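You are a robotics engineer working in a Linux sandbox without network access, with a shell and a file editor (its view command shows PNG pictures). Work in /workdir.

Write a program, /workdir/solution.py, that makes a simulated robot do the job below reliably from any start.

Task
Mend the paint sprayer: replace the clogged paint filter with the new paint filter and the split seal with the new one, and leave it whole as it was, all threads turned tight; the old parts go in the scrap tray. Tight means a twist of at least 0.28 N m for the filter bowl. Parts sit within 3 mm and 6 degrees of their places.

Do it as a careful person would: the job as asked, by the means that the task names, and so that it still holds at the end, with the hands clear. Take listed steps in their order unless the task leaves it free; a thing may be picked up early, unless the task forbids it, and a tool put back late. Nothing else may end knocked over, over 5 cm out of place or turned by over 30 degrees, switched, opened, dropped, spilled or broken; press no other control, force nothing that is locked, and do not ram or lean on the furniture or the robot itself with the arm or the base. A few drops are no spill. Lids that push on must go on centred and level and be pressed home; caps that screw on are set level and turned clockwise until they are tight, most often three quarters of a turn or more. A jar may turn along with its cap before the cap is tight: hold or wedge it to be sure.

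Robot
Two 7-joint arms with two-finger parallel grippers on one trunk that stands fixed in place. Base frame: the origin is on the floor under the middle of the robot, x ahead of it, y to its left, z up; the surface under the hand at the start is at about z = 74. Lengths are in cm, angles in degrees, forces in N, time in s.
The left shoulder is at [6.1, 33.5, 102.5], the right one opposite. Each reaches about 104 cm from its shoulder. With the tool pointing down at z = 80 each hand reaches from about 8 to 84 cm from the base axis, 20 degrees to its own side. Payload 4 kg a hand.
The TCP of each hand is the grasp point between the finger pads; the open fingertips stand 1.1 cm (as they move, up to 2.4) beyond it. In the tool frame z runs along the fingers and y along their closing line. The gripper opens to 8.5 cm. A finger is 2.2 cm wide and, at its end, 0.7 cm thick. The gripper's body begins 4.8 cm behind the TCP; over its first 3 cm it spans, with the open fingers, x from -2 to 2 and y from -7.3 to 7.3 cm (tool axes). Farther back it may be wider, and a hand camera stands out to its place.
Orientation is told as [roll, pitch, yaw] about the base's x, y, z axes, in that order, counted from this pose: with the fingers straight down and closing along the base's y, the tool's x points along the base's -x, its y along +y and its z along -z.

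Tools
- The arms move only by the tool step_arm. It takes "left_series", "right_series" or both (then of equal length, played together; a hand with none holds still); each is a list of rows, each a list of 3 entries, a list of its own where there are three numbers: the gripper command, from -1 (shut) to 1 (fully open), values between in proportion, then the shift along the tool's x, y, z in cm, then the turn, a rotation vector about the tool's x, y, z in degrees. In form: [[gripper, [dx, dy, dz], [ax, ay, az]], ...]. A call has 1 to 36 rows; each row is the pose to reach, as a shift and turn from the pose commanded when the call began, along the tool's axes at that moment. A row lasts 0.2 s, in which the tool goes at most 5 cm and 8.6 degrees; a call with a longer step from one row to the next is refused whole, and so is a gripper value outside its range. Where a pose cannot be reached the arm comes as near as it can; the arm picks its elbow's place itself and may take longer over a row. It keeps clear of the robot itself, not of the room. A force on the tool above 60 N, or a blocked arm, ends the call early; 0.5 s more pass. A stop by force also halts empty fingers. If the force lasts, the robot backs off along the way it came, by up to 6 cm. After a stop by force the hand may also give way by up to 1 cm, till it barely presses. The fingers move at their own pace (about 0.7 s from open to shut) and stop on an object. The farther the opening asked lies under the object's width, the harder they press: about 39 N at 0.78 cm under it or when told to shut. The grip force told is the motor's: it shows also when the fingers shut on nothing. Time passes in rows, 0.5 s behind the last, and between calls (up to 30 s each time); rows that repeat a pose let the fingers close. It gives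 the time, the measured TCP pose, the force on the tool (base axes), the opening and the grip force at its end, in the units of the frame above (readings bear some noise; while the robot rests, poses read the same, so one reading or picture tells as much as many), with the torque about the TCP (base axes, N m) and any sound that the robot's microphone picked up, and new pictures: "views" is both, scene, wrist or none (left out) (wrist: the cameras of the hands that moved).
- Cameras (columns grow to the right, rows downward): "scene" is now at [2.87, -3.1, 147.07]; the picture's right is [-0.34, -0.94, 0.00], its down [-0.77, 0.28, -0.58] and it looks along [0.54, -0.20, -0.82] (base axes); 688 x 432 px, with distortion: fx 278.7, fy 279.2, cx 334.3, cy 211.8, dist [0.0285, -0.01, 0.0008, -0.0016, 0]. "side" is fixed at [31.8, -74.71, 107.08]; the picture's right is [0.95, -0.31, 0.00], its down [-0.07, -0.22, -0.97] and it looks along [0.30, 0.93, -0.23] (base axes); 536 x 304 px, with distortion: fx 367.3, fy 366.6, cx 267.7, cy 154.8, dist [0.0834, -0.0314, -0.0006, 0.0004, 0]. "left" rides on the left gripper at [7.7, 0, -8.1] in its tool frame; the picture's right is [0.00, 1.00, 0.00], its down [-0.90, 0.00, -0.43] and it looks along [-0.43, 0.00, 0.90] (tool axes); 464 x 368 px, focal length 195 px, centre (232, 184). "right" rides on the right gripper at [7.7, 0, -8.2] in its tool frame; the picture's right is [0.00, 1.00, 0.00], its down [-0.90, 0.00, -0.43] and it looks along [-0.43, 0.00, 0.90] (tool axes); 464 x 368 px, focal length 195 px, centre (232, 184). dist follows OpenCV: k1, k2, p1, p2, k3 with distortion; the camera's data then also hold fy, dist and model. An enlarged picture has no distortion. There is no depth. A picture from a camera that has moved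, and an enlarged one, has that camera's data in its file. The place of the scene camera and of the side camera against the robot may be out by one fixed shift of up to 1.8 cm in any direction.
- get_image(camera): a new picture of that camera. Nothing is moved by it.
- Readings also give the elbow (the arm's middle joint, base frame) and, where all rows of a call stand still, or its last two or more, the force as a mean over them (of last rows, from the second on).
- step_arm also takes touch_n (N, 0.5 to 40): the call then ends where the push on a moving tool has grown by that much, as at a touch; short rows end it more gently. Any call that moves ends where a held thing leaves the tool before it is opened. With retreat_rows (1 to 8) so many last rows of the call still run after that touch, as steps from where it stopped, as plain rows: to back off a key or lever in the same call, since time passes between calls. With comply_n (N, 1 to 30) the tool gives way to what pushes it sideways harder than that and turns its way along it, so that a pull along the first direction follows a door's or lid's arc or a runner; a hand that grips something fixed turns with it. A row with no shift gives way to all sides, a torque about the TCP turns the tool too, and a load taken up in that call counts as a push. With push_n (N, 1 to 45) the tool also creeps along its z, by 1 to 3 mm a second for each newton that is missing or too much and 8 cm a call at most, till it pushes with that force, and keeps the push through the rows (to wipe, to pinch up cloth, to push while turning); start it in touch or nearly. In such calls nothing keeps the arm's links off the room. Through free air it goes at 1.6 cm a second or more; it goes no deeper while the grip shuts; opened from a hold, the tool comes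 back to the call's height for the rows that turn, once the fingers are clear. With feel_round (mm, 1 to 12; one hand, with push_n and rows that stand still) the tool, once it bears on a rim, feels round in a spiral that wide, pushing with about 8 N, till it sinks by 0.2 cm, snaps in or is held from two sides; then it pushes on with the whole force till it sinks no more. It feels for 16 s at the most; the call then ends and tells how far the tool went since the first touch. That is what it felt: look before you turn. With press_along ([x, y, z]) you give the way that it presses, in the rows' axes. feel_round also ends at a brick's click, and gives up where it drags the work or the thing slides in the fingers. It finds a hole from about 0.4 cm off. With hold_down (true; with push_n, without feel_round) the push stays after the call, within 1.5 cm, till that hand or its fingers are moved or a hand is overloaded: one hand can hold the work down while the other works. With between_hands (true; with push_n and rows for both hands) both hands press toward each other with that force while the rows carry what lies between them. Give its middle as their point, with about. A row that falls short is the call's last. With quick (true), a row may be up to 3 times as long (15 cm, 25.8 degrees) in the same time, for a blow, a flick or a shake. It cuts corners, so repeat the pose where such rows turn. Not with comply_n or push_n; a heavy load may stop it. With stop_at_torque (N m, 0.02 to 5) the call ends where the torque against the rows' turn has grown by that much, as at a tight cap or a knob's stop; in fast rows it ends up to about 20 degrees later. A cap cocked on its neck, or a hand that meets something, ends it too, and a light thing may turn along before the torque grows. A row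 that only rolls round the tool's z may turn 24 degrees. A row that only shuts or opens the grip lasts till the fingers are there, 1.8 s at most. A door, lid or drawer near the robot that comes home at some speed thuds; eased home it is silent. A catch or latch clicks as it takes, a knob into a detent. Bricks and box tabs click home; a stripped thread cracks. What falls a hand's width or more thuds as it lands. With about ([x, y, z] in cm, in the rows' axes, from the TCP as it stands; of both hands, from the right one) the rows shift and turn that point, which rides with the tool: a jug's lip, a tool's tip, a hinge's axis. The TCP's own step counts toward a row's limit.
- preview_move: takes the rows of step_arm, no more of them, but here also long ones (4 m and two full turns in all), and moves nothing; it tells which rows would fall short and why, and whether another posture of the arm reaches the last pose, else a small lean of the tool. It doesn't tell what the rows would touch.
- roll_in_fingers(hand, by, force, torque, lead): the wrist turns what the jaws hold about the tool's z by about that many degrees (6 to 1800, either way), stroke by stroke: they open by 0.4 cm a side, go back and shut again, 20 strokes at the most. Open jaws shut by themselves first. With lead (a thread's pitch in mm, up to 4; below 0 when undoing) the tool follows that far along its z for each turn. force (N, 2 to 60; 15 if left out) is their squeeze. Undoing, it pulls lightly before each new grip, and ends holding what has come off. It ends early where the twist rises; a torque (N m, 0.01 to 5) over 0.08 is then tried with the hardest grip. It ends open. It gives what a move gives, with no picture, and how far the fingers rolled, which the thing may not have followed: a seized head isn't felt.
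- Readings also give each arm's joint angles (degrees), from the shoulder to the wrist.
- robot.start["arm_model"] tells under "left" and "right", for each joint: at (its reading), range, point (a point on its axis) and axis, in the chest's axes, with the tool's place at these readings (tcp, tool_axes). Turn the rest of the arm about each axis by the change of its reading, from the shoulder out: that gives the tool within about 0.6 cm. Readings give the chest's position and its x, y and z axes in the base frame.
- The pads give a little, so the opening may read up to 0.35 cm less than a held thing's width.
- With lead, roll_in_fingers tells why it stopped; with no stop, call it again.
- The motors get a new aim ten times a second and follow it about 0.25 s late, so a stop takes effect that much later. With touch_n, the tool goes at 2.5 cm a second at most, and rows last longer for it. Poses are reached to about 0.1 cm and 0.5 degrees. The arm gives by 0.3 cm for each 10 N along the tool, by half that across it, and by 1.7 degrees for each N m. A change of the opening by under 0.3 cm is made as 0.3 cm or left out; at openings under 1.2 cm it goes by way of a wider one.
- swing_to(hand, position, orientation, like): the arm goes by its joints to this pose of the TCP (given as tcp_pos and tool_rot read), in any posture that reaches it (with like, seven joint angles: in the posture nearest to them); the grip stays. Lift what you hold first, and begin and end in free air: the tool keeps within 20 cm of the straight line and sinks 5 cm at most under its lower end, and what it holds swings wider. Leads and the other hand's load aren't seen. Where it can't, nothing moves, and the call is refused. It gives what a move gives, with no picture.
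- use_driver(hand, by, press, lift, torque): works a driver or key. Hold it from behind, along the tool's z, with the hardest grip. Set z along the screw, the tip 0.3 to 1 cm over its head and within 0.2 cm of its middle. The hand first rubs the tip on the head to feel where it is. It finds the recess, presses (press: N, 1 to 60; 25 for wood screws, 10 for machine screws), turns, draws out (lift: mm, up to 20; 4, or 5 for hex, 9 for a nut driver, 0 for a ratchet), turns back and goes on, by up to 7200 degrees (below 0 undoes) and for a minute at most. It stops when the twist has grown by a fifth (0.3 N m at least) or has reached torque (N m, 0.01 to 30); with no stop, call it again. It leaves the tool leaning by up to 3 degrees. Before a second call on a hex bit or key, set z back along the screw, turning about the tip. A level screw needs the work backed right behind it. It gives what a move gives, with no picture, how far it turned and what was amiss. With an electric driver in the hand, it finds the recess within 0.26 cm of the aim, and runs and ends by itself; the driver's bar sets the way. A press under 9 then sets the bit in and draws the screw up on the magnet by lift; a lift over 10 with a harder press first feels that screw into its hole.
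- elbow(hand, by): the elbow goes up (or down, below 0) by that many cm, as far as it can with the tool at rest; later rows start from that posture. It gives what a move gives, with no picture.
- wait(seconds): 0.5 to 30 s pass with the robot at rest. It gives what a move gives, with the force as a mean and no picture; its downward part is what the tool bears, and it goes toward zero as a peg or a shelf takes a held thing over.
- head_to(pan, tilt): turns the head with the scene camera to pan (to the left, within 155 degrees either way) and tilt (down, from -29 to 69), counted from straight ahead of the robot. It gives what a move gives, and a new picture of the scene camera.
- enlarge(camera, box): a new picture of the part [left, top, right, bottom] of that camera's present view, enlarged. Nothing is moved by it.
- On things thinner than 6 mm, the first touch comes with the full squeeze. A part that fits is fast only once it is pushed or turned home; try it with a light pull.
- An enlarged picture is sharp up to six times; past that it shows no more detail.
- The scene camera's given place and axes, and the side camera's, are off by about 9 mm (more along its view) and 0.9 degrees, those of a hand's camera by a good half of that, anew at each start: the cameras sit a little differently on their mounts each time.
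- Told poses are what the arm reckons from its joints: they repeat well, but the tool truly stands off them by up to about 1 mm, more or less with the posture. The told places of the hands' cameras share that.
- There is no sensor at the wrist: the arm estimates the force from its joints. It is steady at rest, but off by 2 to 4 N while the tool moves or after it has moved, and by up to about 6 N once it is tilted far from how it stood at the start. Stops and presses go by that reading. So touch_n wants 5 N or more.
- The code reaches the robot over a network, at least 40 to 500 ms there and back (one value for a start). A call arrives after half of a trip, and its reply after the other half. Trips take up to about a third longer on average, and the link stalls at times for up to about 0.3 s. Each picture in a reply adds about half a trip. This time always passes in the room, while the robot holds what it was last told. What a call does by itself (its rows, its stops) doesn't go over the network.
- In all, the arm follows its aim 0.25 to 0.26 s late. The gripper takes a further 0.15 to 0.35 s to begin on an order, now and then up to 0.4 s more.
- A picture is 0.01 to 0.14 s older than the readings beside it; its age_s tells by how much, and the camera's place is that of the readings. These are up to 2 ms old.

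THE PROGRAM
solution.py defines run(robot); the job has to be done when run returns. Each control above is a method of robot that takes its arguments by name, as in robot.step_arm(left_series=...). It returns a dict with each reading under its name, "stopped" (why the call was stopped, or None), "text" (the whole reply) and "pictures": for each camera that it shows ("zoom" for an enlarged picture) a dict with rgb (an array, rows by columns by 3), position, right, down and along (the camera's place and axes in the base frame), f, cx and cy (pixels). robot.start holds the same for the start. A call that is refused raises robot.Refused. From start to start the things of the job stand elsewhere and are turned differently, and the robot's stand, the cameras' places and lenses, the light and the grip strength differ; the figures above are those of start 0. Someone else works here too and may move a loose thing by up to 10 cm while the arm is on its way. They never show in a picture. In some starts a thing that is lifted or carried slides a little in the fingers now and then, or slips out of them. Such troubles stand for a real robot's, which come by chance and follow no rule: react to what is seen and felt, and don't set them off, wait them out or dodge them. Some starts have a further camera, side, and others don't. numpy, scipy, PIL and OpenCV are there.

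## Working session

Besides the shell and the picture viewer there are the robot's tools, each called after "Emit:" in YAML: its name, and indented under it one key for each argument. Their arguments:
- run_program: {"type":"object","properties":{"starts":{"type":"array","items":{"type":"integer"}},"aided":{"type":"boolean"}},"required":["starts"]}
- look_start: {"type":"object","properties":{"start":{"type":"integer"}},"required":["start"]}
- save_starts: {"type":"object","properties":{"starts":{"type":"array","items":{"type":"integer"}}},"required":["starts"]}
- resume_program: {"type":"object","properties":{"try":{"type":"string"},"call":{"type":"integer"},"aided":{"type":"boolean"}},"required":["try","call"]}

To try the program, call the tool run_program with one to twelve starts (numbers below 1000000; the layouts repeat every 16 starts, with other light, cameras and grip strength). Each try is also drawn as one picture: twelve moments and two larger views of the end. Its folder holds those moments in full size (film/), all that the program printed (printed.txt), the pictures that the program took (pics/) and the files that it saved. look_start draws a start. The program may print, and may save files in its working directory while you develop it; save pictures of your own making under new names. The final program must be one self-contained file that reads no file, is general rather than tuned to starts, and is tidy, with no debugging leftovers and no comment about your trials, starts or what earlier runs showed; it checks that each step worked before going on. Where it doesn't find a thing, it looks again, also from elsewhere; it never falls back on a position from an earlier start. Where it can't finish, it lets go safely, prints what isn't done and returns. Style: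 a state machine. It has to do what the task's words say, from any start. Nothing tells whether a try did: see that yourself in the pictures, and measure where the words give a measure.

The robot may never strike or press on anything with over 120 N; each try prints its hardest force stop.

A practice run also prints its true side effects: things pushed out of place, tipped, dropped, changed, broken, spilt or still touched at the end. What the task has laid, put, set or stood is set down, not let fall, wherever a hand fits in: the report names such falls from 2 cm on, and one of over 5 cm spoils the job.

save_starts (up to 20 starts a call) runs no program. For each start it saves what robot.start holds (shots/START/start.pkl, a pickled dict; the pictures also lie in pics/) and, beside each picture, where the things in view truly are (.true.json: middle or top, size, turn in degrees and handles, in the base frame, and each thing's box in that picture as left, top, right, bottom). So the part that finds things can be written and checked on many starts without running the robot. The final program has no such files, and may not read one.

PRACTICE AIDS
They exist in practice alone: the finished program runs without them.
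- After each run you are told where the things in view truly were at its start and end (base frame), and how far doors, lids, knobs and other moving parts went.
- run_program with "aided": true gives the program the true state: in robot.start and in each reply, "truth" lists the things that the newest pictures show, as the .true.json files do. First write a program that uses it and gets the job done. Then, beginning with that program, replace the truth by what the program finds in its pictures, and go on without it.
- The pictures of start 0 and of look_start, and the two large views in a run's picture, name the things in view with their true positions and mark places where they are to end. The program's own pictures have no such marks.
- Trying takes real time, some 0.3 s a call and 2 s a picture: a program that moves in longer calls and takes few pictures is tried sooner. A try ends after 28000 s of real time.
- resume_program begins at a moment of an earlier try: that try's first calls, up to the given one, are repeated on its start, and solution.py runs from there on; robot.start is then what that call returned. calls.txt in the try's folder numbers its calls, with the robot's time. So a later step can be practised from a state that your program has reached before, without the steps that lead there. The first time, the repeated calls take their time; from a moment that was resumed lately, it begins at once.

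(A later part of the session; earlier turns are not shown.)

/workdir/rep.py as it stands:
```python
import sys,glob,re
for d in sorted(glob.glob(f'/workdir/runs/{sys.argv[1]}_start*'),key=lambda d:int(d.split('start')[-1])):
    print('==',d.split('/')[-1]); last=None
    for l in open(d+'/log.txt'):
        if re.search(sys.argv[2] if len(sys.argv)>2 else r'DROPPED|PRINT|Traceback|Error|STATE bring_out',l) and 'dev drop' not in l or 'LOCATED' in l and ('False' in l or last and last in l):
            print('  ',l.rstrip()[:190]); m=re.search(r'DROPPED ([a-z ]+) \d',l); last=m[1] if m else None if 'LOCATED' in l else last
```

Emit:
run_program:
  starts: [0,2,3,5,7,9,11,13]
  aided: true

```text
start 0: the program ran to its end; ended at 1278 s after 431 calls; force stops 0; side effects: none; picture: runs/062_start0/film.png
truly, at the start (base frame, cm): new seal middle [66.5, -7.5, 76.6], turned 180.0 degrees; new paint filter middle [60.7, -2.3, 77.6], turned 95.0 degrees; filter bowl middle [59.0, 5.0, 84.6], turned -90.0 degrees; scrap tray top [50.8, -17.5, 74.4], turned -93.0 degrees; scrap tray middle [50.8, -17.5, 75.5], turned -93.0 degrees; tub of joint compound middle [52.0, -57.0, 93.5], turned -76.0 degrees
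truly, at the end (base frame, cm): new seal middle [59.0, 4.9, 81.0], turned -170.0 degrees; new paint filter middle [51.8, -9.8, 75.2], turned -94.0 degrees; filter bowl middle [69.5, 5.0, 79.4], turned -58.0 degrees; clogged paint filter middle [49.1, -15.7, 75.6], turned -11.0 degrees; split seal middle [53.7, -16.7, 74.6], turned 136.0 degrees; scrap tray top [50.8, -17.5, 74.4], turned -93.0 degrees; tub of joint compound middle [52.0, -57.0, 93.5], turned -76.0 degrees; cup of water middle [51.0, -77.0, 93.5], turned -86.0 degrees; countertop sample middle [55.0, 39.5, 74.9], turned 3.0 degrees; brown mailer right front ear middle [49.8, 57.7, 74.1], turned to -0.0 degrees (shut 90.0, open 0.0); brown mailer right inner wall middle [59.0, 49.8, 74.1], turned to 0.0 degrees (shut 90.0, open 0.0); brown mailer right wall top middle [59.0, 53.3, 74.1], turned to 0.0 degrees (shut 90.0, open 0.0); brown mailer right outer wall middle [59.0, 56.9, 74.1], turned to 0.0 degrees (shut 90.0, open 0.0); brown mailer front wall middle [49.7, 70.0, 74.1], turned to 0.0 degrees (shut 90.0, open 0.0)
truly, parts that move: brown mailer right front ear turns from 90 (shut) to 0 (open) degrees: -0 at the start, -0 to -0 on the way, -0 at the end; brown mailer right inner wall turns from 90 (shut) to 0 (open) degrees: 0 at the start, 0 to 0 on the way, 0 at the end; brown mailer right wall top turns from 90 (shut) to 0 (open) degrees: 0 at the start, 0 to 0 on the way, 0 at the end; brown mailer right outer wall turns from 90 (shut) to 0 (open) degrees: 0 at the start, 0 to 0 on the way, 0 at the end; brown mailer front wall turns from 90 (shut) to 0 (open) degrees: 0 at the start, 0 to 0 on the way, 0 at the end; brown mailer right back ear turns from 90 (shut) to 0 (open) degrees: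 0 at the start, 0 to 0 on the way, 0 at the end
scrap_filter: dev drop
scrap_seal: dev drop
scrap_seal: the old seal is not in the fingers
fit_seal: dev drop
fit_filter: dev drop
fit_filter: no hand fits round the new filter
bring_out: no hand fits round the new filter
fit_filter: no hand fits round the new filter
bring_out: no hand fits round the new filter
fit_filter: no hand fits round the new filter
bring_out: no hand fits round the new filter
fit_filter: no hand fits round the new filter
bring_out: no hand fits round the new filter
Not done: the new filter is not fitted; the bowl is not on; the bowl is not tight.

start 2: the program ran to its end; ended at 575 s after 203 calls; force stops 0; side effects: sprayer seal on the floor; sprayer old seal was dropped, not set down; picture: runs/062_start2/film.png
truly, at the start (base frame, cm): new seal middle [66.5, -2.5, 76.6], turned 180.0 degrees; new paint filter middle [75.7, -11.0, 77.6], turned -57.0 degrees; filter bowl middle [59.0, 10.0, 84.6], turned -90.0 degrees; scrap tray top [71.1, 11.4, 74.4], turned 90.0 degrees
truly, at the end (base frame, cm): new seal middle [22.4, -15.3, 0.2], turned 23.0 degrees; new paint filter middle [75.7, -11.0, 77.6], turned -57.0 degrees; filter bowl middle [72.9, 35.3, 79.4], turned -47.0 degrees; clogged paint filter middle [76.1, 8.5, 76.8], turned -62.0 degrees; split seal middle [68.0, 10.0, 74.6], turned -35.0 degrees; scrap tray top [71.1, 11.3, 74.4], turned 90.0 degrees; tub of joint compound middle [52.0, -52.0, 93.5], turned -76.0 degrees; cup of water middle [51.0, -72.0, 93.5], turned -86.0 degrees; compound mixer paddle middle [75.7, -57.0, 126.9], turned to -0.0 degrees (shut 0.0, open 360.0); countertop sample middle [55.0, 44.5, 74.9], turned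 3.0 degrees; brown mailer right front ear middle [49.8, 62.7, 74.1], turned to -0.0 degrees (shut 90.0, open 0.0); brown mailer right inner wall middle [59.0, 54.8, 74.1], turned to 0.0 degrees (shut 90.0, open 0.0); brown mailer right wall top middle [59.0, 58.3, 74.1], turned to 0.0 degrees (shut 90.0, open 0.0); brown mailer right outer wall middle [59.0, 61.9, 74.1], turned to 0.0 degrees (shut 90.0, open 0.0)
truly, parts that move: compound mixer paddle turns from 0 (shut) to 360 (open) degrees: -0 at the start, -0 to -0 on the way, -0 at the end; brown mailer right front ear turns from 90 (shut) to 0 (open) degrees: -0 at the start, -0 to -0 on the way, -0 at the end; brown mailer right inner wall turns from 90 (shut) to 0 (open) degrees: 0 at the start, 0 to 0 on the way, 0 at the end; brown mailer right wall top turns from 90 (shut) to 0 (open) degrees: 0 at the start, 0 to 0 on the way, 0 at the end; brown mailer right outer wall turns from 90 (shut) to 0 (open) degrees: 0 at the start, 0 to 0 on the way, 0 at the end; brown mailer right back ear turns from 90 (shut) to 0 (open) degrees: 0 at the start, 0 to 0 on the way, 0 at the end; brown mailer right lid wing turns from 90 (shut) to 0 (open) degrees: 0 at the start, 0 to 0 on the way, 0 at the end
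scrap_filter: dev drop
scrap_seal: dev drop
fit_seal: dev drop
The new seal does not show anywhere.
Not done: the new seal is not fitted; the new filter is not fitted; the bowl is not on; the bowl is not tight.

start 3: the program ran to its end; ended at 1014 s after 387 calls; force stops 0; side effects: sprayer old seal on the floor; picture: runs/062_start3/film.png
truly, at the start (base frame, cm): new seal middle [66.5, -12.5, 76.6], turned 180.0 degrees; new paint filter middle [75.6, -0.6, 77.6], turned 28.0 degrees; filter bowl middle [59.0, 0.0, 84.6], turned -90.0 degrees; scrap tray top [61.3, -25.3, 74.4], turned -122.0 degrees; scrap tray middle [61.3, -25.3, 75.5], turned -122.0 degrees; countertop sample middle [55.0, 34.5, 74.9], turned 3.0 degrees
truly, at the end (base frame, cm): new seal middle [59.0, 0.0, 81.0], turned -139.0 degrees; new paint filter middle [76.6, 6.2, 75.2], turned -101.0 degrees; filter bowl middle [68.2, 1.0, 79.4], turned -87.0 degrees; clogged paint filter middle [63.1, -25.5, 75.6], turned 59.0 degrees; scrap tray top [61.3, -25.3, 74.4], turned -122.0 degrees; tub of joint compound middle [52.0, -62.0, 93.5], turned -76.0 degrees; brown mailer right front ear middle [49.8, 52.7, 74.1], turned to -0.0 degrees (shut 90.0, open 0.0); countertop sample middle [55.0, 34.5, 74.9], turned 3.0 degrees; brown mailer right inner wall middle [59.0, 44.8, 74.1], turned to 0.0 degrees (shut 90.0, open 0.0); brown mailer right wall top middle [59.0, 48.3, 74.1], turned to 0.0 degrees (shut 90.0, open 0.0); brown mailer right outer wall middle [59.0, 51.9, 74.1], turned to 0.0 degrees (shut 90.0, open 0.0); cup of water middle [51.0, -82.0, 93.5], turned -86.0 degrees; brown mailer front wall middle [49.7, 65.0, 74.1], turned to 0.0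 degrees (shut 90.0, open 0.0); brown mailer middle [59.0, 65.0, 74.1], turned -90.0 degrees
truly, parts that move: brown mailer right front ear turns from 90 (shut) to 0 (open) degrees: -0 at the start, -0 to -0 on the way, -0 at the end; brown mailer right inner wall turns from 90 (shut) to 0 (open) degrees: 0 at the start, 0 to 0 on the way, 0 at the end; brown mailer right wall top turns from 90 (shut) to 0 (open) degrees: 0 at the start, 0 to 0 on the way, 0 at the end; brown mailer right outer wall turns from 90 (shut) to 0 (open) degrees: 0 at the start, 0 to 0 on the way, 0 at the end; brown mailer front wall turns from 90 (shut) to 0 (open) degrees: 0 at the start, 0 to 0 on the way, 0 at the end; brown mailer right back ear turns from 90 (shut) to 0 (open) degrees: 0 at the start, 0 to 0 on the way, 0 at the end; brown mailer right lid wing turns from 90 (shut) to 0 (open) degrees: 0 at the start, 0 to 0 on the way, 0 at the end; brown mailer back wall turns from 90 (shut) to 0 (open) degrees: -0 at the start, -0 to -0 on the way, -0 at the end
scrap_filter: dev drop
scrap_seal: dev drop
The old seal does not show anywhere.
fit_seal: dev drop
fit_filter: dev drop
fit_filter: no hand fits round the new filter
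bring_out: no hand fits round the new filter
fit_filter: no hand fits round the new filter
bring_out: no hand fits round the new filter
fit_filter: no hand fits round the new filter
bring_out: no hand fits round the new filter
fit_filter: no hand fits round the new filter
bring_out: no hand fits round the new filter
Not done: the split seal is not in the tray; the new filter is not fitted; the bowl is not on; the bowl is not tight.

start 5: the program ran to its end; ended at 1311 s after 442 calls; force stops 0; side effects: sprayer old seal was dropped, not set down; picture: runs/062_start5/film.png
truly, at the start (base frame, cm): new seal middle [66.5, -12.5, 76.6], turned -180.0 degrees; new paint filter middle [51.5, 1.6, 77.6], turned -99.0 degrees; filter bowl middle [59.0, 0.0, 84.6], turned -90.0 degrees; scrap tray top [53.2, -11.6, 74.4], turned -98.0 degrees; countertop sample middle [55.0, 34.5, 74.9], turned 3.0 degrees; scrap tray middle [53.2, -11.6, 75.5], turned -98.0 degrees
truly, at the end (base frame, cm): new seal middle [59.0, -0.1, 81.0], turned -157.0 degrees; new paint filter middle [59.0, 0.0, 84.4], turned 136.0 degrees; filter bowl middle [59.0, 0.0, 84.6], turned -139.0 degrees; clogged paint filter middle [54.4, -13.0, 75.6], turned -42.0 degrees; split seal middle [54.9, -4.1, 76.3], turned -6.0 degrees; scrap tray top [53.1, -11.6, 74.4], turned -98.0 degrees; tub of joint compound middle [52.0, -62.0, 93.5], turned -76.0 degrees; brown mailer right front ear middle [49.7, 52.8, 74.1], turned to -0.0 degrees (shut 90.0, open 0.0); countertop sample middle [55.0, 34.5, 74.9], turned 3.0 degrees; brown mailer right inner wall middle [59.0, 44.8, 74.1], turned to 0.0 degrees (shut 90.0, open 0.0); brown mailer right wall top middle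 [59.0, 48.3, 74.1], turned to 0.0 degrees (shut 90.0, open 0.0); brown mailer right outer wall middle [59.0, 51.9, 74.1], turned to 0.0 degrees (shut 90.0, open 0.0); cup of water middle [51.0, -82.0, 93.5], turned -86.0 degrees; brown mailer front wall middle [49.6, 65.0, 74.1], turned to 0.0 degrees (shut 90.0, open 0.0); compound mixer paddle middle [75.8, -67.0, 126.9], turned to -0.0 degrees (shut 0.0, open 360.0); brown mailer middle [59.0, 65.0, 74.1], turned -90.0 degrees
truly, parts that move: compound mixer paddle turns from 0 (shut) to 360 (open) degrees: -0 at the start, -0 to -0 on the way, -0 at the end; brown mailer right front ear turns from 90 (shut) to 0 (open) degrees: -0 at the start, -0 to -0 on the way, -0 at the end; brown mailer right inner wall turns from 90 (shut) to 0 (open) degrees: 0 at the start, 0 to 0 on the way, 0 at the end; brown mailer right wall top turns from 90 (shut) to 0 (open) degrees: 0 at the start, 0 to 0 on the way, 0 at the end; brown mailer right outer wall turns from 90 (shut) to 0 (open) degrees: 0 at the start, 0 to 0 on the way, 0 at the end; brown mailer front wall turns from 90 (shut) to 0 (open) degrees: 0 at the start, 0 to 0 on the way, 0 at the end; brown mailer right back ear turns from 90 (shut) to 0 (open) degrees: 0 at the start, 0 to 0 on the way, 0 at the end
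take_off_bowl: the right hand was stopped: stopped in row 13 (right hand): the held thing left the tool; the commanded pose is now the measured one
scrap_filter: dev drop
scrap_seal: dev drop
The old seal does not show anywhere.
fit_seal: dev drop
fit_filter: dev drop
fit_filter: no hand fits round the new filter
Not done: the split seal is not in the tray.

start 7: the program ran to its end; ended at 1115 s after 415 calls; force stops 0; side effects: none; picture: runs/062_start7/film.png
truly, at the start (base frame, cm): new seal middle [66.5, 12.5, 76.6], turned 180.0 degrees; new paint filter middle [56.6, 32.3, 78.4], turned -32.0 degrees; filter bowl middle [59.0, 25.0, 84.6], turned -90.0 degrees; scrap tray top [53.7, 9.0, 74.4], turned -122.0 degrees; scrap tray middle [53.7, 9.0, 75.5], turned -122.0 degrees; tub of joint compound middle [52.0, -37.0, 93.5], turned -76.0 degrees; countertop sample middle [55.0, 59.5, 74.9], turned 3.0 degrees
truly, at the end (base frame, cm): new seal middle [59.0, 25.0, 81.0], turned 130.0 degrees; new paint filter middle [68.9, 31.3, 75.2], turned 85.0 degrees; filter bowl middle [68.2, 27.5, 79.4], turned -117.0 degrees; clogged paint filter middle [51.8, 10.5, 75.6], turned -174.0 degrees; split seal middle [56.1, 7.4, 74.6], turned -15.0 degrees; scrap tray top [53.7, 9.0, 74.4], turned -122.0 degrees; tub of joint compound middle [52.0, -37.0, 93.5], turned -76.0 degrees; cup of water middle [51.0, -57.0, 93.5], turned -86.0 degrees; countertop sample middle [55.0, 59.5, 74.9], turned 3.0 degrees
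truly, parts that move: brown mailer right inner wall turns from 90 (shut) to 0 (open) degrees: 0 at the start, 0 to 0 on the way, 0 at the end; brown mailer right wall top turns from 90 (shut) to 0 (open) degrees: 0 at the start, 0 to 0 on the way, 0 at the end; brown mailer right front ear turns from 90 (shut) to 0 (open) degrees: -0 at the start, -0 to -0 on the way, -0 at the end; brown mailer right outer wall turns from 90 (shut) to 0 (open) degrees: 0 at the start, 0 to 0 on the way, 0 at the end; brown mailer right back ear turns from 90 (shut) to 0 (open) degrees: 0 at the start, 0 to 0 on the way, 0 at the end; brown mailer front wall turns from 90 (shut) to 0 (open) degrees: 0 at the start, 0 to 0 on the way, 0 at the end; brown mailer back wall turns from 90 (shut) to 0 (open) degrees: -0 at the start, -0 to -0 on the way, -0 at the end
scrap_filter: dev drop
scrap_seal: dev drop
scrap_seal: no hand fits round the old seal
bring_out: no hand fits round the old seal
fit_seal: dev drop
fit_filter: dev drop
fit_filter: no hand fits round the new filter
bring_out: no hand fits round the new filter
fit_filter: no hand fits round the new filter
bring_out: no hand fits round the new filter
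fit_filter: no hand fits round the new filter
bring_out: no hand fits round the new filter
fit_filter: no hand fits round the new filter
bring_out: no hand fits round the new filter
Not done: the new filter is not fitted; the bowl is not on; the bowl is not tight.

start 9: the program ran to its end; ended at 930 s after 304 calls; force stops 0; side effects: none; picture: runs/062_start9/film.png
truly, at the start (base frame, cm): new seal middle [66.5, -7.5, 76.6], turned 180.0 degrees; new paint filter middle [77.9, -10.7, 77.6], turned 134.0 degrees; filter bowl middle [59.0, 5.0, 84.6], turned -90.0 degrees; scrap tray top [50.5, -16.2, 74.4], turned -90.0 degrees; scrap tray middle [50.5, -16.2, 75.5], turned -90.0 degrees; tub of joint compound middle [52.0, -57.0, 93.5], turned -76.0 degrees
truly, at the end (base frame, cm): 
truly, parts that move: compound mixer paddle turns from 0 (shut) to 360 (open) degrees: -0 at the start, -0 to -0 on the way, -0 at the end; brown mailer right front ear turns from 90 (shut) to 0 (open) degrees: -0 at the start, -0 to -0 on the way, -0 at the end; brown mailer right inner wall turns from 90 (shut) to 0 (open) degrees: 0 at the start, 0 to 0 on the way, 0 at the end; brown mailer right wall top turns from 90 (shut) to 0 (open) degrees: 0 at the start, 0 to 0 on the way, 0 at the end; brown mailer right outer wall turns from 90 (shut) to 0 (open) degrees: 0 at the start, 0 to 0 on the way, 0 at the end; brown mailer front wall turns from 90 (shut) to 0 (open) degrees: 0 at the start, 0 to 0 on the way, 0 at the end; brown mailer right back ear turns from 90 (shut) to 0 (open) degrees: 0 at the start, 0 to 0 on the way, 0 at the end; brown mailer right lid wing turns from 90 (shut) to 0 (open) degrees: 0 at the start,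 0 to 0 on the way, 0 at the end
scrap_filter: dev drop
scrap_seal: dev drop
fit_seal: dev drop
fit_filter: dev drop
The sprayer is mended.

start 11: the program ran to its end; ended at 1072 s after 401 calls; force stops 0; side effects: none; picture: runs/062_start11/film.png
truly, at the start (base frame, cm): new seal middle [66.5, -2.5, 76.6], turned 180.0 degrees; new paint filter middle [70.9, 2.5, 77.6], turned -135.0 degrees; filter bowl middle [59.0, 10.0, 84.6], turned -90.0 degrees; scrap tray top [54.3, -2.3, 74.4], turned -112.0 degrees; scrap tray middle [54.3, -2.3, 75.5], turned -112.0 degrees; tub of joint compound middle [52.0, -52.0, 93.5], turned -76.0 degrees
truly, at the end (base frame, cm): new seal middle [59.0, 9.9, 81.0], turned 10.0 degrees; new paint filter middle [59.0, 10.0, 84.4], turned -180.0 degrees; filter bowl middle [59.0, 10.0, 84.6], turned -161.0 degrees; clogged paint filter middle [52.2, -5.7, 75.6], turned 69.0 degrees; split seal middle [59.7, 4.7, 74.7], turned -66.0 degrees; scrap tray top [54.3, -2.3, 74.4], turned -112.0 degrees; tub of joint compound middle [52.0, -52.0, 93.5], turned -76.0 degrees; cup of water middle [51.0, -72.0, 93.5], turned -86.0 degrees; compound mixer paddle middle [75.7, -57.0, 126.9], turned to -0.0 degrees (shut 0.0, open 360.0); countertop sample middle [55.0, 44.5, 74.9], turned 3.0 degrees; brown mailer right front ear middle [49.8, 62.7, 74.1], turned to -0.0 degrees (shut 90.0, open 0.0); brown mailer right inner wall middle [59.0, 54.8, 74.1], turned to 0.0 degrees (shut 90.0, open 0.0); brown mailer right wall top middle [59.0, 58.3, 74.1], turned to 0.0 degrees (shut 90.0, open 0.0); brown mailer right outer wall middle [59.0, 61.9, 74.1], turned to 0.0 degrees (shut 90.0, open 0.0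); door sample middle [70.0, 44.5, 74.9], turned -4.0 degrees
truly, parts that move: compound mixer paddle turns from 0 (shut) to 360 (open) degrees: -0 at the start, -0 to -0 on the way, -0 at the end; brown mailer right front ear turns from 90 (shut) to 0 (open) degrees: -0 at the start, -0 to -0 on the way, -0 at the end; brown mailer right inner wall turns from 90 (shut) to 0 (open) degrees: 0 at the start, 0 to 0 on the way, 0 at the end; brown mailer right wall top turns from 90 (shut) to 0 (open) degrees: 0 at the start, 0 to 0 on the way, 0 at the end; brown mailer right outer wall turns from 90 (shut) to 0 (open) degrees: 0 at the start, 0 to 0 on the way, 0 at the end; brown mailer right back ear turns from 90 (shut) to 0 (open) degrees: 0 at the start, 0 to 0 on the way, 0 at the end; brown mailer right lid wing turns from 90 (shut) to 0 (open) degrees: 0 at the start, 0 to 0 on the way, 0 at the end; brown mailer front wall turns from 90 (shut) to 0 (open) degrees: 0 at the start, 0 to 0 on the way, 0 at the end
scrap_filter: dev drop
scrap_seal: dev drop
The old seal does not show anywhere.
fit_seal: dev drop
fit_seal: no hand fits round the new seal
fit_filter: dev drop
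fit_filter: no hand fits round the new filter
put_on_bowl: no hand fits round the bowl
Not done: the split seal is not in the tray.

start 13: the program ran to its end; ended at 980 s after 352 calls; force stops 0; side effects: none; picture: runs/062_start13/film.png
truly, at the start (base frame, cm): new seal middle [71.5, -2.5, 76.6], turned 180.0 degrees; new paint filter middle [71.7, -11.1, 77.6], turned 119.0 degrees; filter bowl middle [64.0, 10.0, 84.6], turned -90.0 degrees; scrap tray top [58.0, -11.3, 74.4], turned -110.0 degrees
truly, at the end (base frame, cm): new seal middle [64.0, 10.0, 81.0], turned -59.0 degrees; new paint filter middle [87.1, -20.3, 75.2], turned 153.0 degrees; filter bowl middle [69.7, 35.1, 79.4], turned -57.0 degrees; clogged paint filter middle [59.6, -10.4, 75.6], turned 160.0 degrees; split seal middle [55.3, -9.5, 74.6], turned -55.0 degrees; scrap tray top [58.0, -11.3, 74.4], turned -110.0 degrees; tub of joint compound middle [57.0, -52.0, 93.5], turned -76.0 degrees; cup of water middle [56.0, -72.0, 93.5], turned -86.0 degrees; countertop sample middle [60.0, 44.5, 74.9], turned 3.0 degrees; brown mailer right front ear middle [54.8, 62.7, 74.1], turned to -0.0 degrees (shut 90.0, open 0.0); compound mixer paddle middle [80.7, -57.0, 126.9], turned to -0.0 degrees (shut 0.0, open 360.0); brown mailer right inner wall middle [64.0, 54.8, 74.1], turned to 0.0 degrees (shut 90.0, open 0.0); brown mailer right wall top middle [64.0, 58.3, 74.1], turned to 0.0 degrees (shut 90.0, open 0.0)
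truly, parts that move: compound mixer paddle turns from 0 (shut) to 360 (open) degrees: -0 at the start, -0 to -0 on the way, -0 at the end; brown mailer right front ear turns from 90 (shut) to 0 (open) degrees: -0 at the start, -0 to -0 on the way, -0 at the end; brown mailer right inner wall turns from 90 (shut) to 0 (open) degrees: 0 at the start, 0 to 0 on the way, 0 at the end; brown mailer right wall top turns from 90 (shut) to 0 (open) degrees: 0 at the start, 0 to 0 on the way, 0 at the end; brown mailer right outer wall turns from 90 (shut) to 0 (open) degrees: 0 at the start, 0 to 0 on the way, 0 at the end; brown mailer right back ear turns from 90 (shut) to 0 (open) degrees: 0 at the start, 0 to 0 on the way, 0 at the end; brown mailer right lid wing turns from 90 (shut) to 0 (open) degrees: 0 at the start, 0 to 0 on the way, 0 at the end; brown mailer back wall turns from 90 (shut) to 0 (open) degrees: -0 at the start, -0 to -0 on the way, -0 at the end
scrap_filter: dev drop
scrap_seal: dev drop
fit_seal: dev drop
fit_filter: dev drop
fit_filter: the right hand was stopped: stopped in row 22 (right hand): the arm was blocked (hand on something outside); the commanded pose is now the measured one
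fit_filter: the right hand was stopped: stopped in row 22 (right hand): the arm was blocked (hand on something outside); the commanded pose is now the measured one
fit_filter: the right hand was stopped: stopped in row 22 (right hand): the arm was blocked (hand on something outside); the commanded pose is now the measured one
fit_filter: the right hand was stopped: stopped in row 22 (right hand): the arm was blocked (hand on something outside); the commanded pose is now the measured one
Not done: the new filter is not fitted; the bowl is not on; the bowl is not tight.
```

```bash
cd /workdir && python rep.py 062 | cut -c1-200
```

```text
== 062_start0
   [101  340.8  14.2] DROPPED old filter 0.3 [56.99 -1.76 85.83]
   [109  363.8  21.4] LOCATED old filter True [56.81 -6.32 75.18] [0.12 0.99 0.  ] truth ([56.7, -6.4, 75.2], 90)
   [163  489.3  42.8] DROPPED old seal 0.22 [56.65  0.34 84.31]
   [171  507.2  45.5] LOCATED old seal True [53.65 -8.44 74.24] [0. 0. 1.] truth ([53.6, -8.5, 74.2], 180)
   [201  591.0  67.5] PRINT scrap_seal: the old seal is not in the fingers
   [238  687.4  88.1] DROPPED new seal 0.22 [66.53 -7.49 82.61]
   [246  705.9  89.4] LOCATED new seal True [66.59 -7.39 76.73] [ 0. -0.  1.] truth ([66.6, -7.5, 76.6], 0)
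   [299  821.4 107.2] DROPPED new filter 0.3 [60.82 -2.24 85.61]
   [324  877.9 117.5] LOCATED new filter True [51.83 -9.62 75.18] [ 1.   -0.06  0.  ] truth ([51.8, -9.8, 75.2], 90)
   [331  899.3 130.8] PRINT fit_filter: no hand fits round the new filter
   [331  899.3 130.8] STATE bring_out
   [341  929.3 154.4] PRINT bring_out: no hand fits round the new filter
   [355  989.3 173.2] PRINT fit_filter: no hand fits round the new filter
   [355  989.3 173.2] STATE bring_out
   [365 1020.1 198.2] PRINT bring_out: no hand fits round the new filter
   [380 1084.1 214.6] PRINT fit_filter: no hand fits round the new filter
   [380 1084.1 214.6] STATE bring_out
   [390 1113.8 237.9] PRINT bring_out: no hand fits round the new filter
   [404 1174.0 255.1] PRINT fit_filter: no hand fits round the new filter
   [404 1174.0 255.1] STATE bring_out
   [414 1203.7 278.5] PRINT bring_out: no hand fits round the new filter
   [431 1277.3 295.5] PRINT Not done: the new filter is not fitted; the bowl is not on; the bowl is not tight.
== 062_start2
   [ 99  317.9  12.9] DROPPED old filter 0.86 [68.73 12.89 83.47]
   [107  335.4  15.7] LOCATED old filter True [76.6   8.76 75.58] [-0.27  0.96  0.  ] truth ([76.1, 8.5, 76.8], 113)
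   [130  401.4  38.7] DROPPED old seal 0.43 [63.15 10.14 84.16]
   [138  416.7  40.0] LOCATED old seal True [67.89 10.08 74.64] [0. 0. 1.] truth ([68.0, 10.0, 74.6], 0)
   [166  485.6  58.8] DROPPED new seal 0.43 [63.44  2.56 82.91]
   [188  526.6  63.5] LOCATED new seal False   truth ([22.4, -15.3, 0.2], 180)
   [188  526.6  63.5] PRINT The new seal does not show anywhere.
   [203  575.0  83.9] PRINT Not done: the new seal is not fitted; the new filter is not fitted; the bowl is not on; the bowl is not tight.
== 062_start3
   [ 97  319.4  13.6] DROPPED old filter 0.46 [ 61.18 -11.66  84.23]
   [105  338.0  22.1] LOCATED old filter True [ 62.  -10.5  77.6] [0. 0. 1.] truth ([62.0, -10.3, 77.6], 0)
   [153  438.0  41.7] DROPPED old seal 0.66 [ 59.34 -18.12  81.7 ]
   [178  486.2  45.2] LOCATED old seal False   truth ([47.5, -4.4, 2.1], 90)
   [178  486.2  45.2] PRINT The old seal does not show anywhere.
   [206  545.2  63.0] DROPPED new seal 0.66 [61.99 -5.1  83.77]
   [214  562.3  66.0] LOCATED new seal True [63.09 -6.36 74.24] [0. 0. 1.] truth ([63.1, -6.3, 74.2], 0)
   [268  664.5  83.7] DROPPED new filter 0.46 [70.69 -1.48 92.55]
   [281  692.6  87.5] LOCATED new filter True [76.56  6.03 75.18] [ 0.98 -0.19  0.  ] truth ([76.6, 6.2, 75.2], 90)
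   [287  707.4 100.2] PRINT fit_filter: no hand fits round the new filter
   [287  707.4 100.2] STATE bring_out
   [298  736.6 117.5] PRINT bring_out: no hand fits round the new filter
   [311  780.9 130.7] PRINT fit_filter: no hand fits round the new filter
   [311  780.9 130.7] STATE bring_out
   [323  812.6 148.2] PRINT bring_out: no hand fits round the new filter
   [336  856.8 162.6] PRINT fit_filter: no hand fits round the new filter
   [336  856.8 162.6] STATE bring_out
   [347  884.2 181.3] PRINT bring_out: no hand fits round the new filter
   [360  929.3 195.1] PRINT fit_filter: no hand fits round the new filter
   [360  929.3 195.1] STATE bring_out
   [371  957.9 213.0] PRINT bring_out: no hand fits round the new filter
   [387 1013.5 226.8] PRINT Not done: the split seal is not in the tray; the new filter is not fitted; the bowl is not on; the bowl is not tight.
== 062_start5
   [ 68  292.9  10.9] PRINT take_off_bowl: the right hand was stopped: stopped in row 13 (right hand): the held thing left the tool; the commanded pose is now the measured one
   [ 86  344.4  32.0] STATE bring_out
   [125  434.5  44.9] STATE bring_out
   [182  578.9  75.4] DROPPED old filter 0.43 [57.59 -5.77 85.6 ]
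   [190  598.9  80.6] LOCATED old filter True [ 54.49 -12.85  75.58] [0.66 0.75 0.  ] truth ([54.4, -13.0, 75.6], 90)
   [217  665.2  99.4] DROPPED old seal 0.48 [55.46 -4.05 83.55]
   [242  718.6 102.7] LOCATED old seal False   truth ([54.9, -4.1, 76.3], 141)
   [242  718.6 102.7] PRINT The old seal does not show anywhere.
   [264  774.6 117.7] DROPPED new seal 0.48 [63.57 -7.46 82.88]
   [272  791.8 119.9] LOCATED new seal True [64.26 -7.   74.24] [0. 0. 1.] truth ([64.0, -7.1, 74.2], 0)
   [322  891.9 136.3] DROPPED new filter 0.43 [51.48  1.63 83.61]
   [339  927.9 142.0] LOCATED new filter True [52.28 10.06 75.18] [-0.5   0.87  0.  ] truth ([52.3, 9.9, 75.2], 90)
   [345  945.7 156.2] PRINT fit_filter: no hand fits round the new filter
   [345  945.7 156.2] STATE bring_out
   [442 1310.5 181.3] PRINT Not done: the split seal is not in the tray.
== 062_start7
   [100  331.9  14.0] DROPPED old filter 0.94 [54.76  7.88 80.8 ]
   [108  348.6  16.7] LOCATED old filter True [51.8  10.91 75.58] [-0.06  1.    0.  ] truth ([51.8, 10.5, 75.6], 90)
   [131  408.3  37.0] DROPPED old seal 0.66 [57.81 16.54 82.55]
   [149  443.6  41.5] LOCATED old seal True [58.   18.16 74.12] [ 0.18 -0.25  0.95] truth ([58.1, 18.0, 74.2], 0)
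   [159  467.9  60.9] PRINT scrap_seal: no hand fits round the old seal
   [159  467.9  60.9] STATE bring_out
   [167  492.6  77.2] PRINT bring_out: no hand fits round the old seal
   [230  632.6 102.7] DROPPED new seal 0.66 [61.98 19.97 83.75]
   [238  647.8 104.9] LOCATED new seal True [63.35 17.85 74.24] [0. 0. 1.] truth ([63.3, 17.8, 74.2], 0)
   [292  755.9 122.6] DROPPED new filter 0.94 [59.02 24.99 90.73]
   [322  813.7 134.4] LOCATED new filter True [68.93 31.33 75.18] [-1.    0.09  0.  ] truth ([68.9, 31.3, 75.2], 90)
   [328  830.9 147.2] PRINT fit_filter: no hand fits round the new filter
   [328  830.9 147.2] STATE bring_out
   [336  851.2 168.8] PRINT bring_out: no hand fits round the new filter
   [349  901.0 184.1] PRINT fit_filter: no hand fits round the new filter
   [349  901.0 184.1] STATE bring_out
   [357  920.2 206.0] PRINT bring_out: no hand fits round the new filter
   [370  969.9 222.4] PRINT fit_filter: no hand fits round the new filter
   [370  969.9 222.4] STATE bring_out
   [378  989.9 242.5] PRINT bring_out: no hand fits round the new filter
   [391 1037.0 257.3] PRINT fit_filter: no hand fits round the new filter
   [391 1037.0 257.3] STATE bring_out
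   [399 1056.5 277.7] PRINT bring_out: no hand fits round the new filter
   [415 1115.3 293.2] PRINT Not done: the new filter is not fitted; the bowl is not on; the bowl is not tight.
== 062_start9
   [ 95  320.5  13.9] DROPPED old filter 0.65 [ 52.53 -10.17  82.31]
   [103  337.9  18.5] LOCATED old filter True [ 48.32 -17.66  75.58] [0.03 1.   0.  ] truth ([48.4, -17.7, 75.6], 90)
   [127  406.5  39.0] DROPPED old seal 0.85 [ 54.24 -12.79  80.54]
   [135  422.6  40.6] LOCATED old seal True [ 52.79 -15.98  74.64] [0. 0. 1.] truth ([52.8, -15.9, 74.6], 180)
   [164  488.7  59.9] DROPPED new seal 0.85 [60.37  2.44 84.66]
   [172  505.7  62.8] LOCATED new seal True [61.1  -1.63 74.24] [0. 0. 1.] truth ([61.2, -1.6, 74.2], 180)
   [227  620.5  83.3] DROPPED new filter 0.65 [65.92 -0.93 86.36]
   [237  641.0  87.0] LOCATED new filter True [70.46  2.93 75.18] [0.33 0.94 0.  ] truth ([70.7, 2.9, 75.2], 90)
   [304  929.8 108.3] PRINT The sprayer is mended.
== 062_start11
   [100  310.9  13.7] DROPPED old filter 0.63 [57.56  1.7  84.61]
   [108  328.7  17.1] LOCATED old filter True [52.24 -5.85 75.58] [-0.93  0.36  0.  ] truth ([52.2, -5.7, 75.6], 90)
   [134  384.7  37.4] DROPPED old seal 0.16 [58.41  8.62 85.06]
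   [156  422.5  41.9] LOCATED old seal False   truth ([59.7, 4.7, 74.7], 166)
   [156  422.5  41.9] PRINT The old seal does not show anywhere.
   [183  477.3  58.8] DROPPED new seal 0.16 [65.03 -0.12 82.01]
   [191  493.5  61.4] LOCATED new seal True [70.29  7.59 74.24] [0. 0. 1.] truth ([70.2, 7.7, 74.2], 180)
   [201  514.1  78.8] PRINT fit_seal: no hand fits round the new seal
   [201  514.1  78.8] STATE bring_out
   [267  660.1 110.0] DROPPED new filter 0.63 [63.91  6.91 86.2 ]
   [275  674.5 113.0] LOCATED new filter True [68.77  5.27 75.18] [ 0.95 -0.32  0.  ] truth ([68.7, 5.4, 75.2], 90)
   [282  692.4 124.6] PRINT fit_filter: no hand fits round the new filter
   [282  692.4 124.6] STATE bring_out
   [333  802.0 146.6] PRINT put_on_bowl: no hand fits round the bowl
   [333  802.0 146.6] STATE bring_out
   [401 1071.8 175.8] PRINT Not done: the split seal is not in the tray.
== 062_start13
   [ 97  324.4  13.5] DROPPED old filter 0.44 [60.56  0.58 84.42]
   [105  344.5  20.5] LOCATED old filter True [65.83 -1.12 75.18] [0.58 0.82 0.  ] truth ([65.8, -1.2, 75.2], 90)
   [153  459.0  45.9] DROPPED old seal 0.88 [56.37 -7.15 80.5 ]
   [161  476.9  47.5] LOCATED old seal True [55.19 -9.54 74.64] [0. 0. 1.] truth ([55.3, -9.5, 74.6], 180)
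   [186  534.4  64.6] DROPPED new seal 0.88 [65.48  7.52 84.64]
   [194  550.0  67.1] LOCATED new seal True [68.96  2.7  74.24] [0. 0. 1.] truth ([69.0, 2.7, 74.2], 180)
   [251  668.8  91.9] DROPPED new filter 0.44 [68.78 -3.17 84.61]
   [275  709.9  98.8] LOCATED new filter True [ 87.06 -20.19  75.18] [-0.46 -0.89  0.  ] truth ([87.1, -20.3, 75.2], 90)
   [284  747.2 115.4] PRINT fit_filter: the right hand was stopped: stopped in row 22 (right hand): the arm was blocked (hand on something outside); the commanded pose is now the measured one
   [301  806.7 135.9] PRINT fit_filter: the right hand was stopped: stopped in row 22 (right hand): the arm was blocked (hand on something outside); the commanded pose is now the measured one
   [318  863.6 153.7] PRINT fit_filter: the right hand was stopped: stopped in row 22 (right hand): the arm was blocked (hand on something outside); the commanded pose is now the measured one
   [335  925.0 176.1] PRINT fit_filter: the right hand was stopped: stopped in row 22 (right hand): the arm was blocked (hand on something outside); the commanded pose is now the measured one
   [352  979.6 196.4] PRINT Not done: the new filter is not fitted; the bowl is not on; the bowl is not tight.
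```

```bash
cd /workdir; ls; wc -l src/*.py; diff -r src src_bak_055 | wc -l; cat final.py
```

```text
base.py
build.sh
collect.py
dev_drop.py
dev_job.py
dev_log.py
dev_util.py
devlib.py
devplan.py
ed.py
exp.py
final.py
final_044.py
final_055.py
meas1.py
meas2.py
meas3.py
meas4.py
meas5.py
meas6.py
mont.py
mres.sh
pics
rep.py
resume.sh
runs
sheet.py
shots
solution.py
src
src_bak_027
src_bak_035
src_bak_039
src_bak_044
src_bak_048
src_bak_052
src_bak_054
src_bak_055
start0
t1.py
t10.py
t11.py
t12.py
t13.py
t14.py
t15.py
t16.py
t17.py
t18.py
t19.py
t2.py
t20.py
t21.py
t22.py
t23.py
t24.py
t25.py
t26.py
t27.py
t28.py
t29.py
t3.py
t30.py
t31.py
t32.py
t33.py
t34.py
t35.py
t36.py
t37.py
t38.py
t39.py
t4.py
t40.py
t41.py
t42.py
t43.py
t44.py
t45.py
t46.py
t47.py
t48.py
t49.py
t5.py
t50.py
t51.py
t6.py
t7.py
t8.py
t9.py
x_all.py
x_bowl.py
x_bowl2.py
x_bowl3.py
x_small.py
x_swing.py
   121 src/00_header.py
   154 src/10_geometry.py
   254 src/20_vision.py
   253 src/30_arm.py
   338 src/40_bench.py
   307 src/50_find.py
   151 src/52_find2.py
   397 src/60_work.py
   302 src/70_job.py
  2277 total
146
import glob,re,ast,collections
s='\n\n'.join(open(f).read().strip('\n')+'\n' for f in sorted(glob.glob('/workdir/src/*.py')))
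s=''.join(l for l in s.splitlines(True) if not re.match(r'\s*(if [^:]*: )?log\(',l))
a='''    def run(self, state="survey"):
        while'''
assert a in s
s=s.replace(a,'''    def run(self):
        state = "survey"
        while''')
assert 'log(' not in s.replace('np.log(','') and '_snap' not in s and '_tr(' not in s and 'truth' not in s
t=ast.parse(s)
words=collections.Counter(re.findall(r'\w+',s))
for n in ast.walk(t):
    names=[]
    if isinstance(n,(ast.FunctionDef,ast.ClassDef)): names=[n.name]+([x.arg for x in n.args.args] if isinstance(n,ast.FunctionDef) else [])
    if isinstance(n,ast.Name) and isinstance(n.ctx,ast.Store): names=[n.id]
    if isinstance(n,ast.Attribute) and isinstance(n.ctx,ast.Store): names=[n.attr]
    for k in names:
        if words[k]<2: print('unused',k)
    if isinstance(n,ast.FunctionDef):
        loads={x.id for x in ast.walk(n) if isinstance(x,ast.Name) and isinstance(x.ctx,ast.Load)}
        for x in ast.walk(n):
            k=x.id if isinstance(x,ast.Name) and isinstance(x.ctx,ast.Store) else x.arg if isinstance(x,ast.arg) else None
            if k and k not in loads and k not in('_','self'): print('unused local',n.name,k)
for i,l in enumerate(s.splitlines(),1):
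    if len(l)>120: print('long',i,len(l),l.strip()[:70])
open('/workdir/solution.py','w').write(s); print(len(s.splitlines()),'lines')
```

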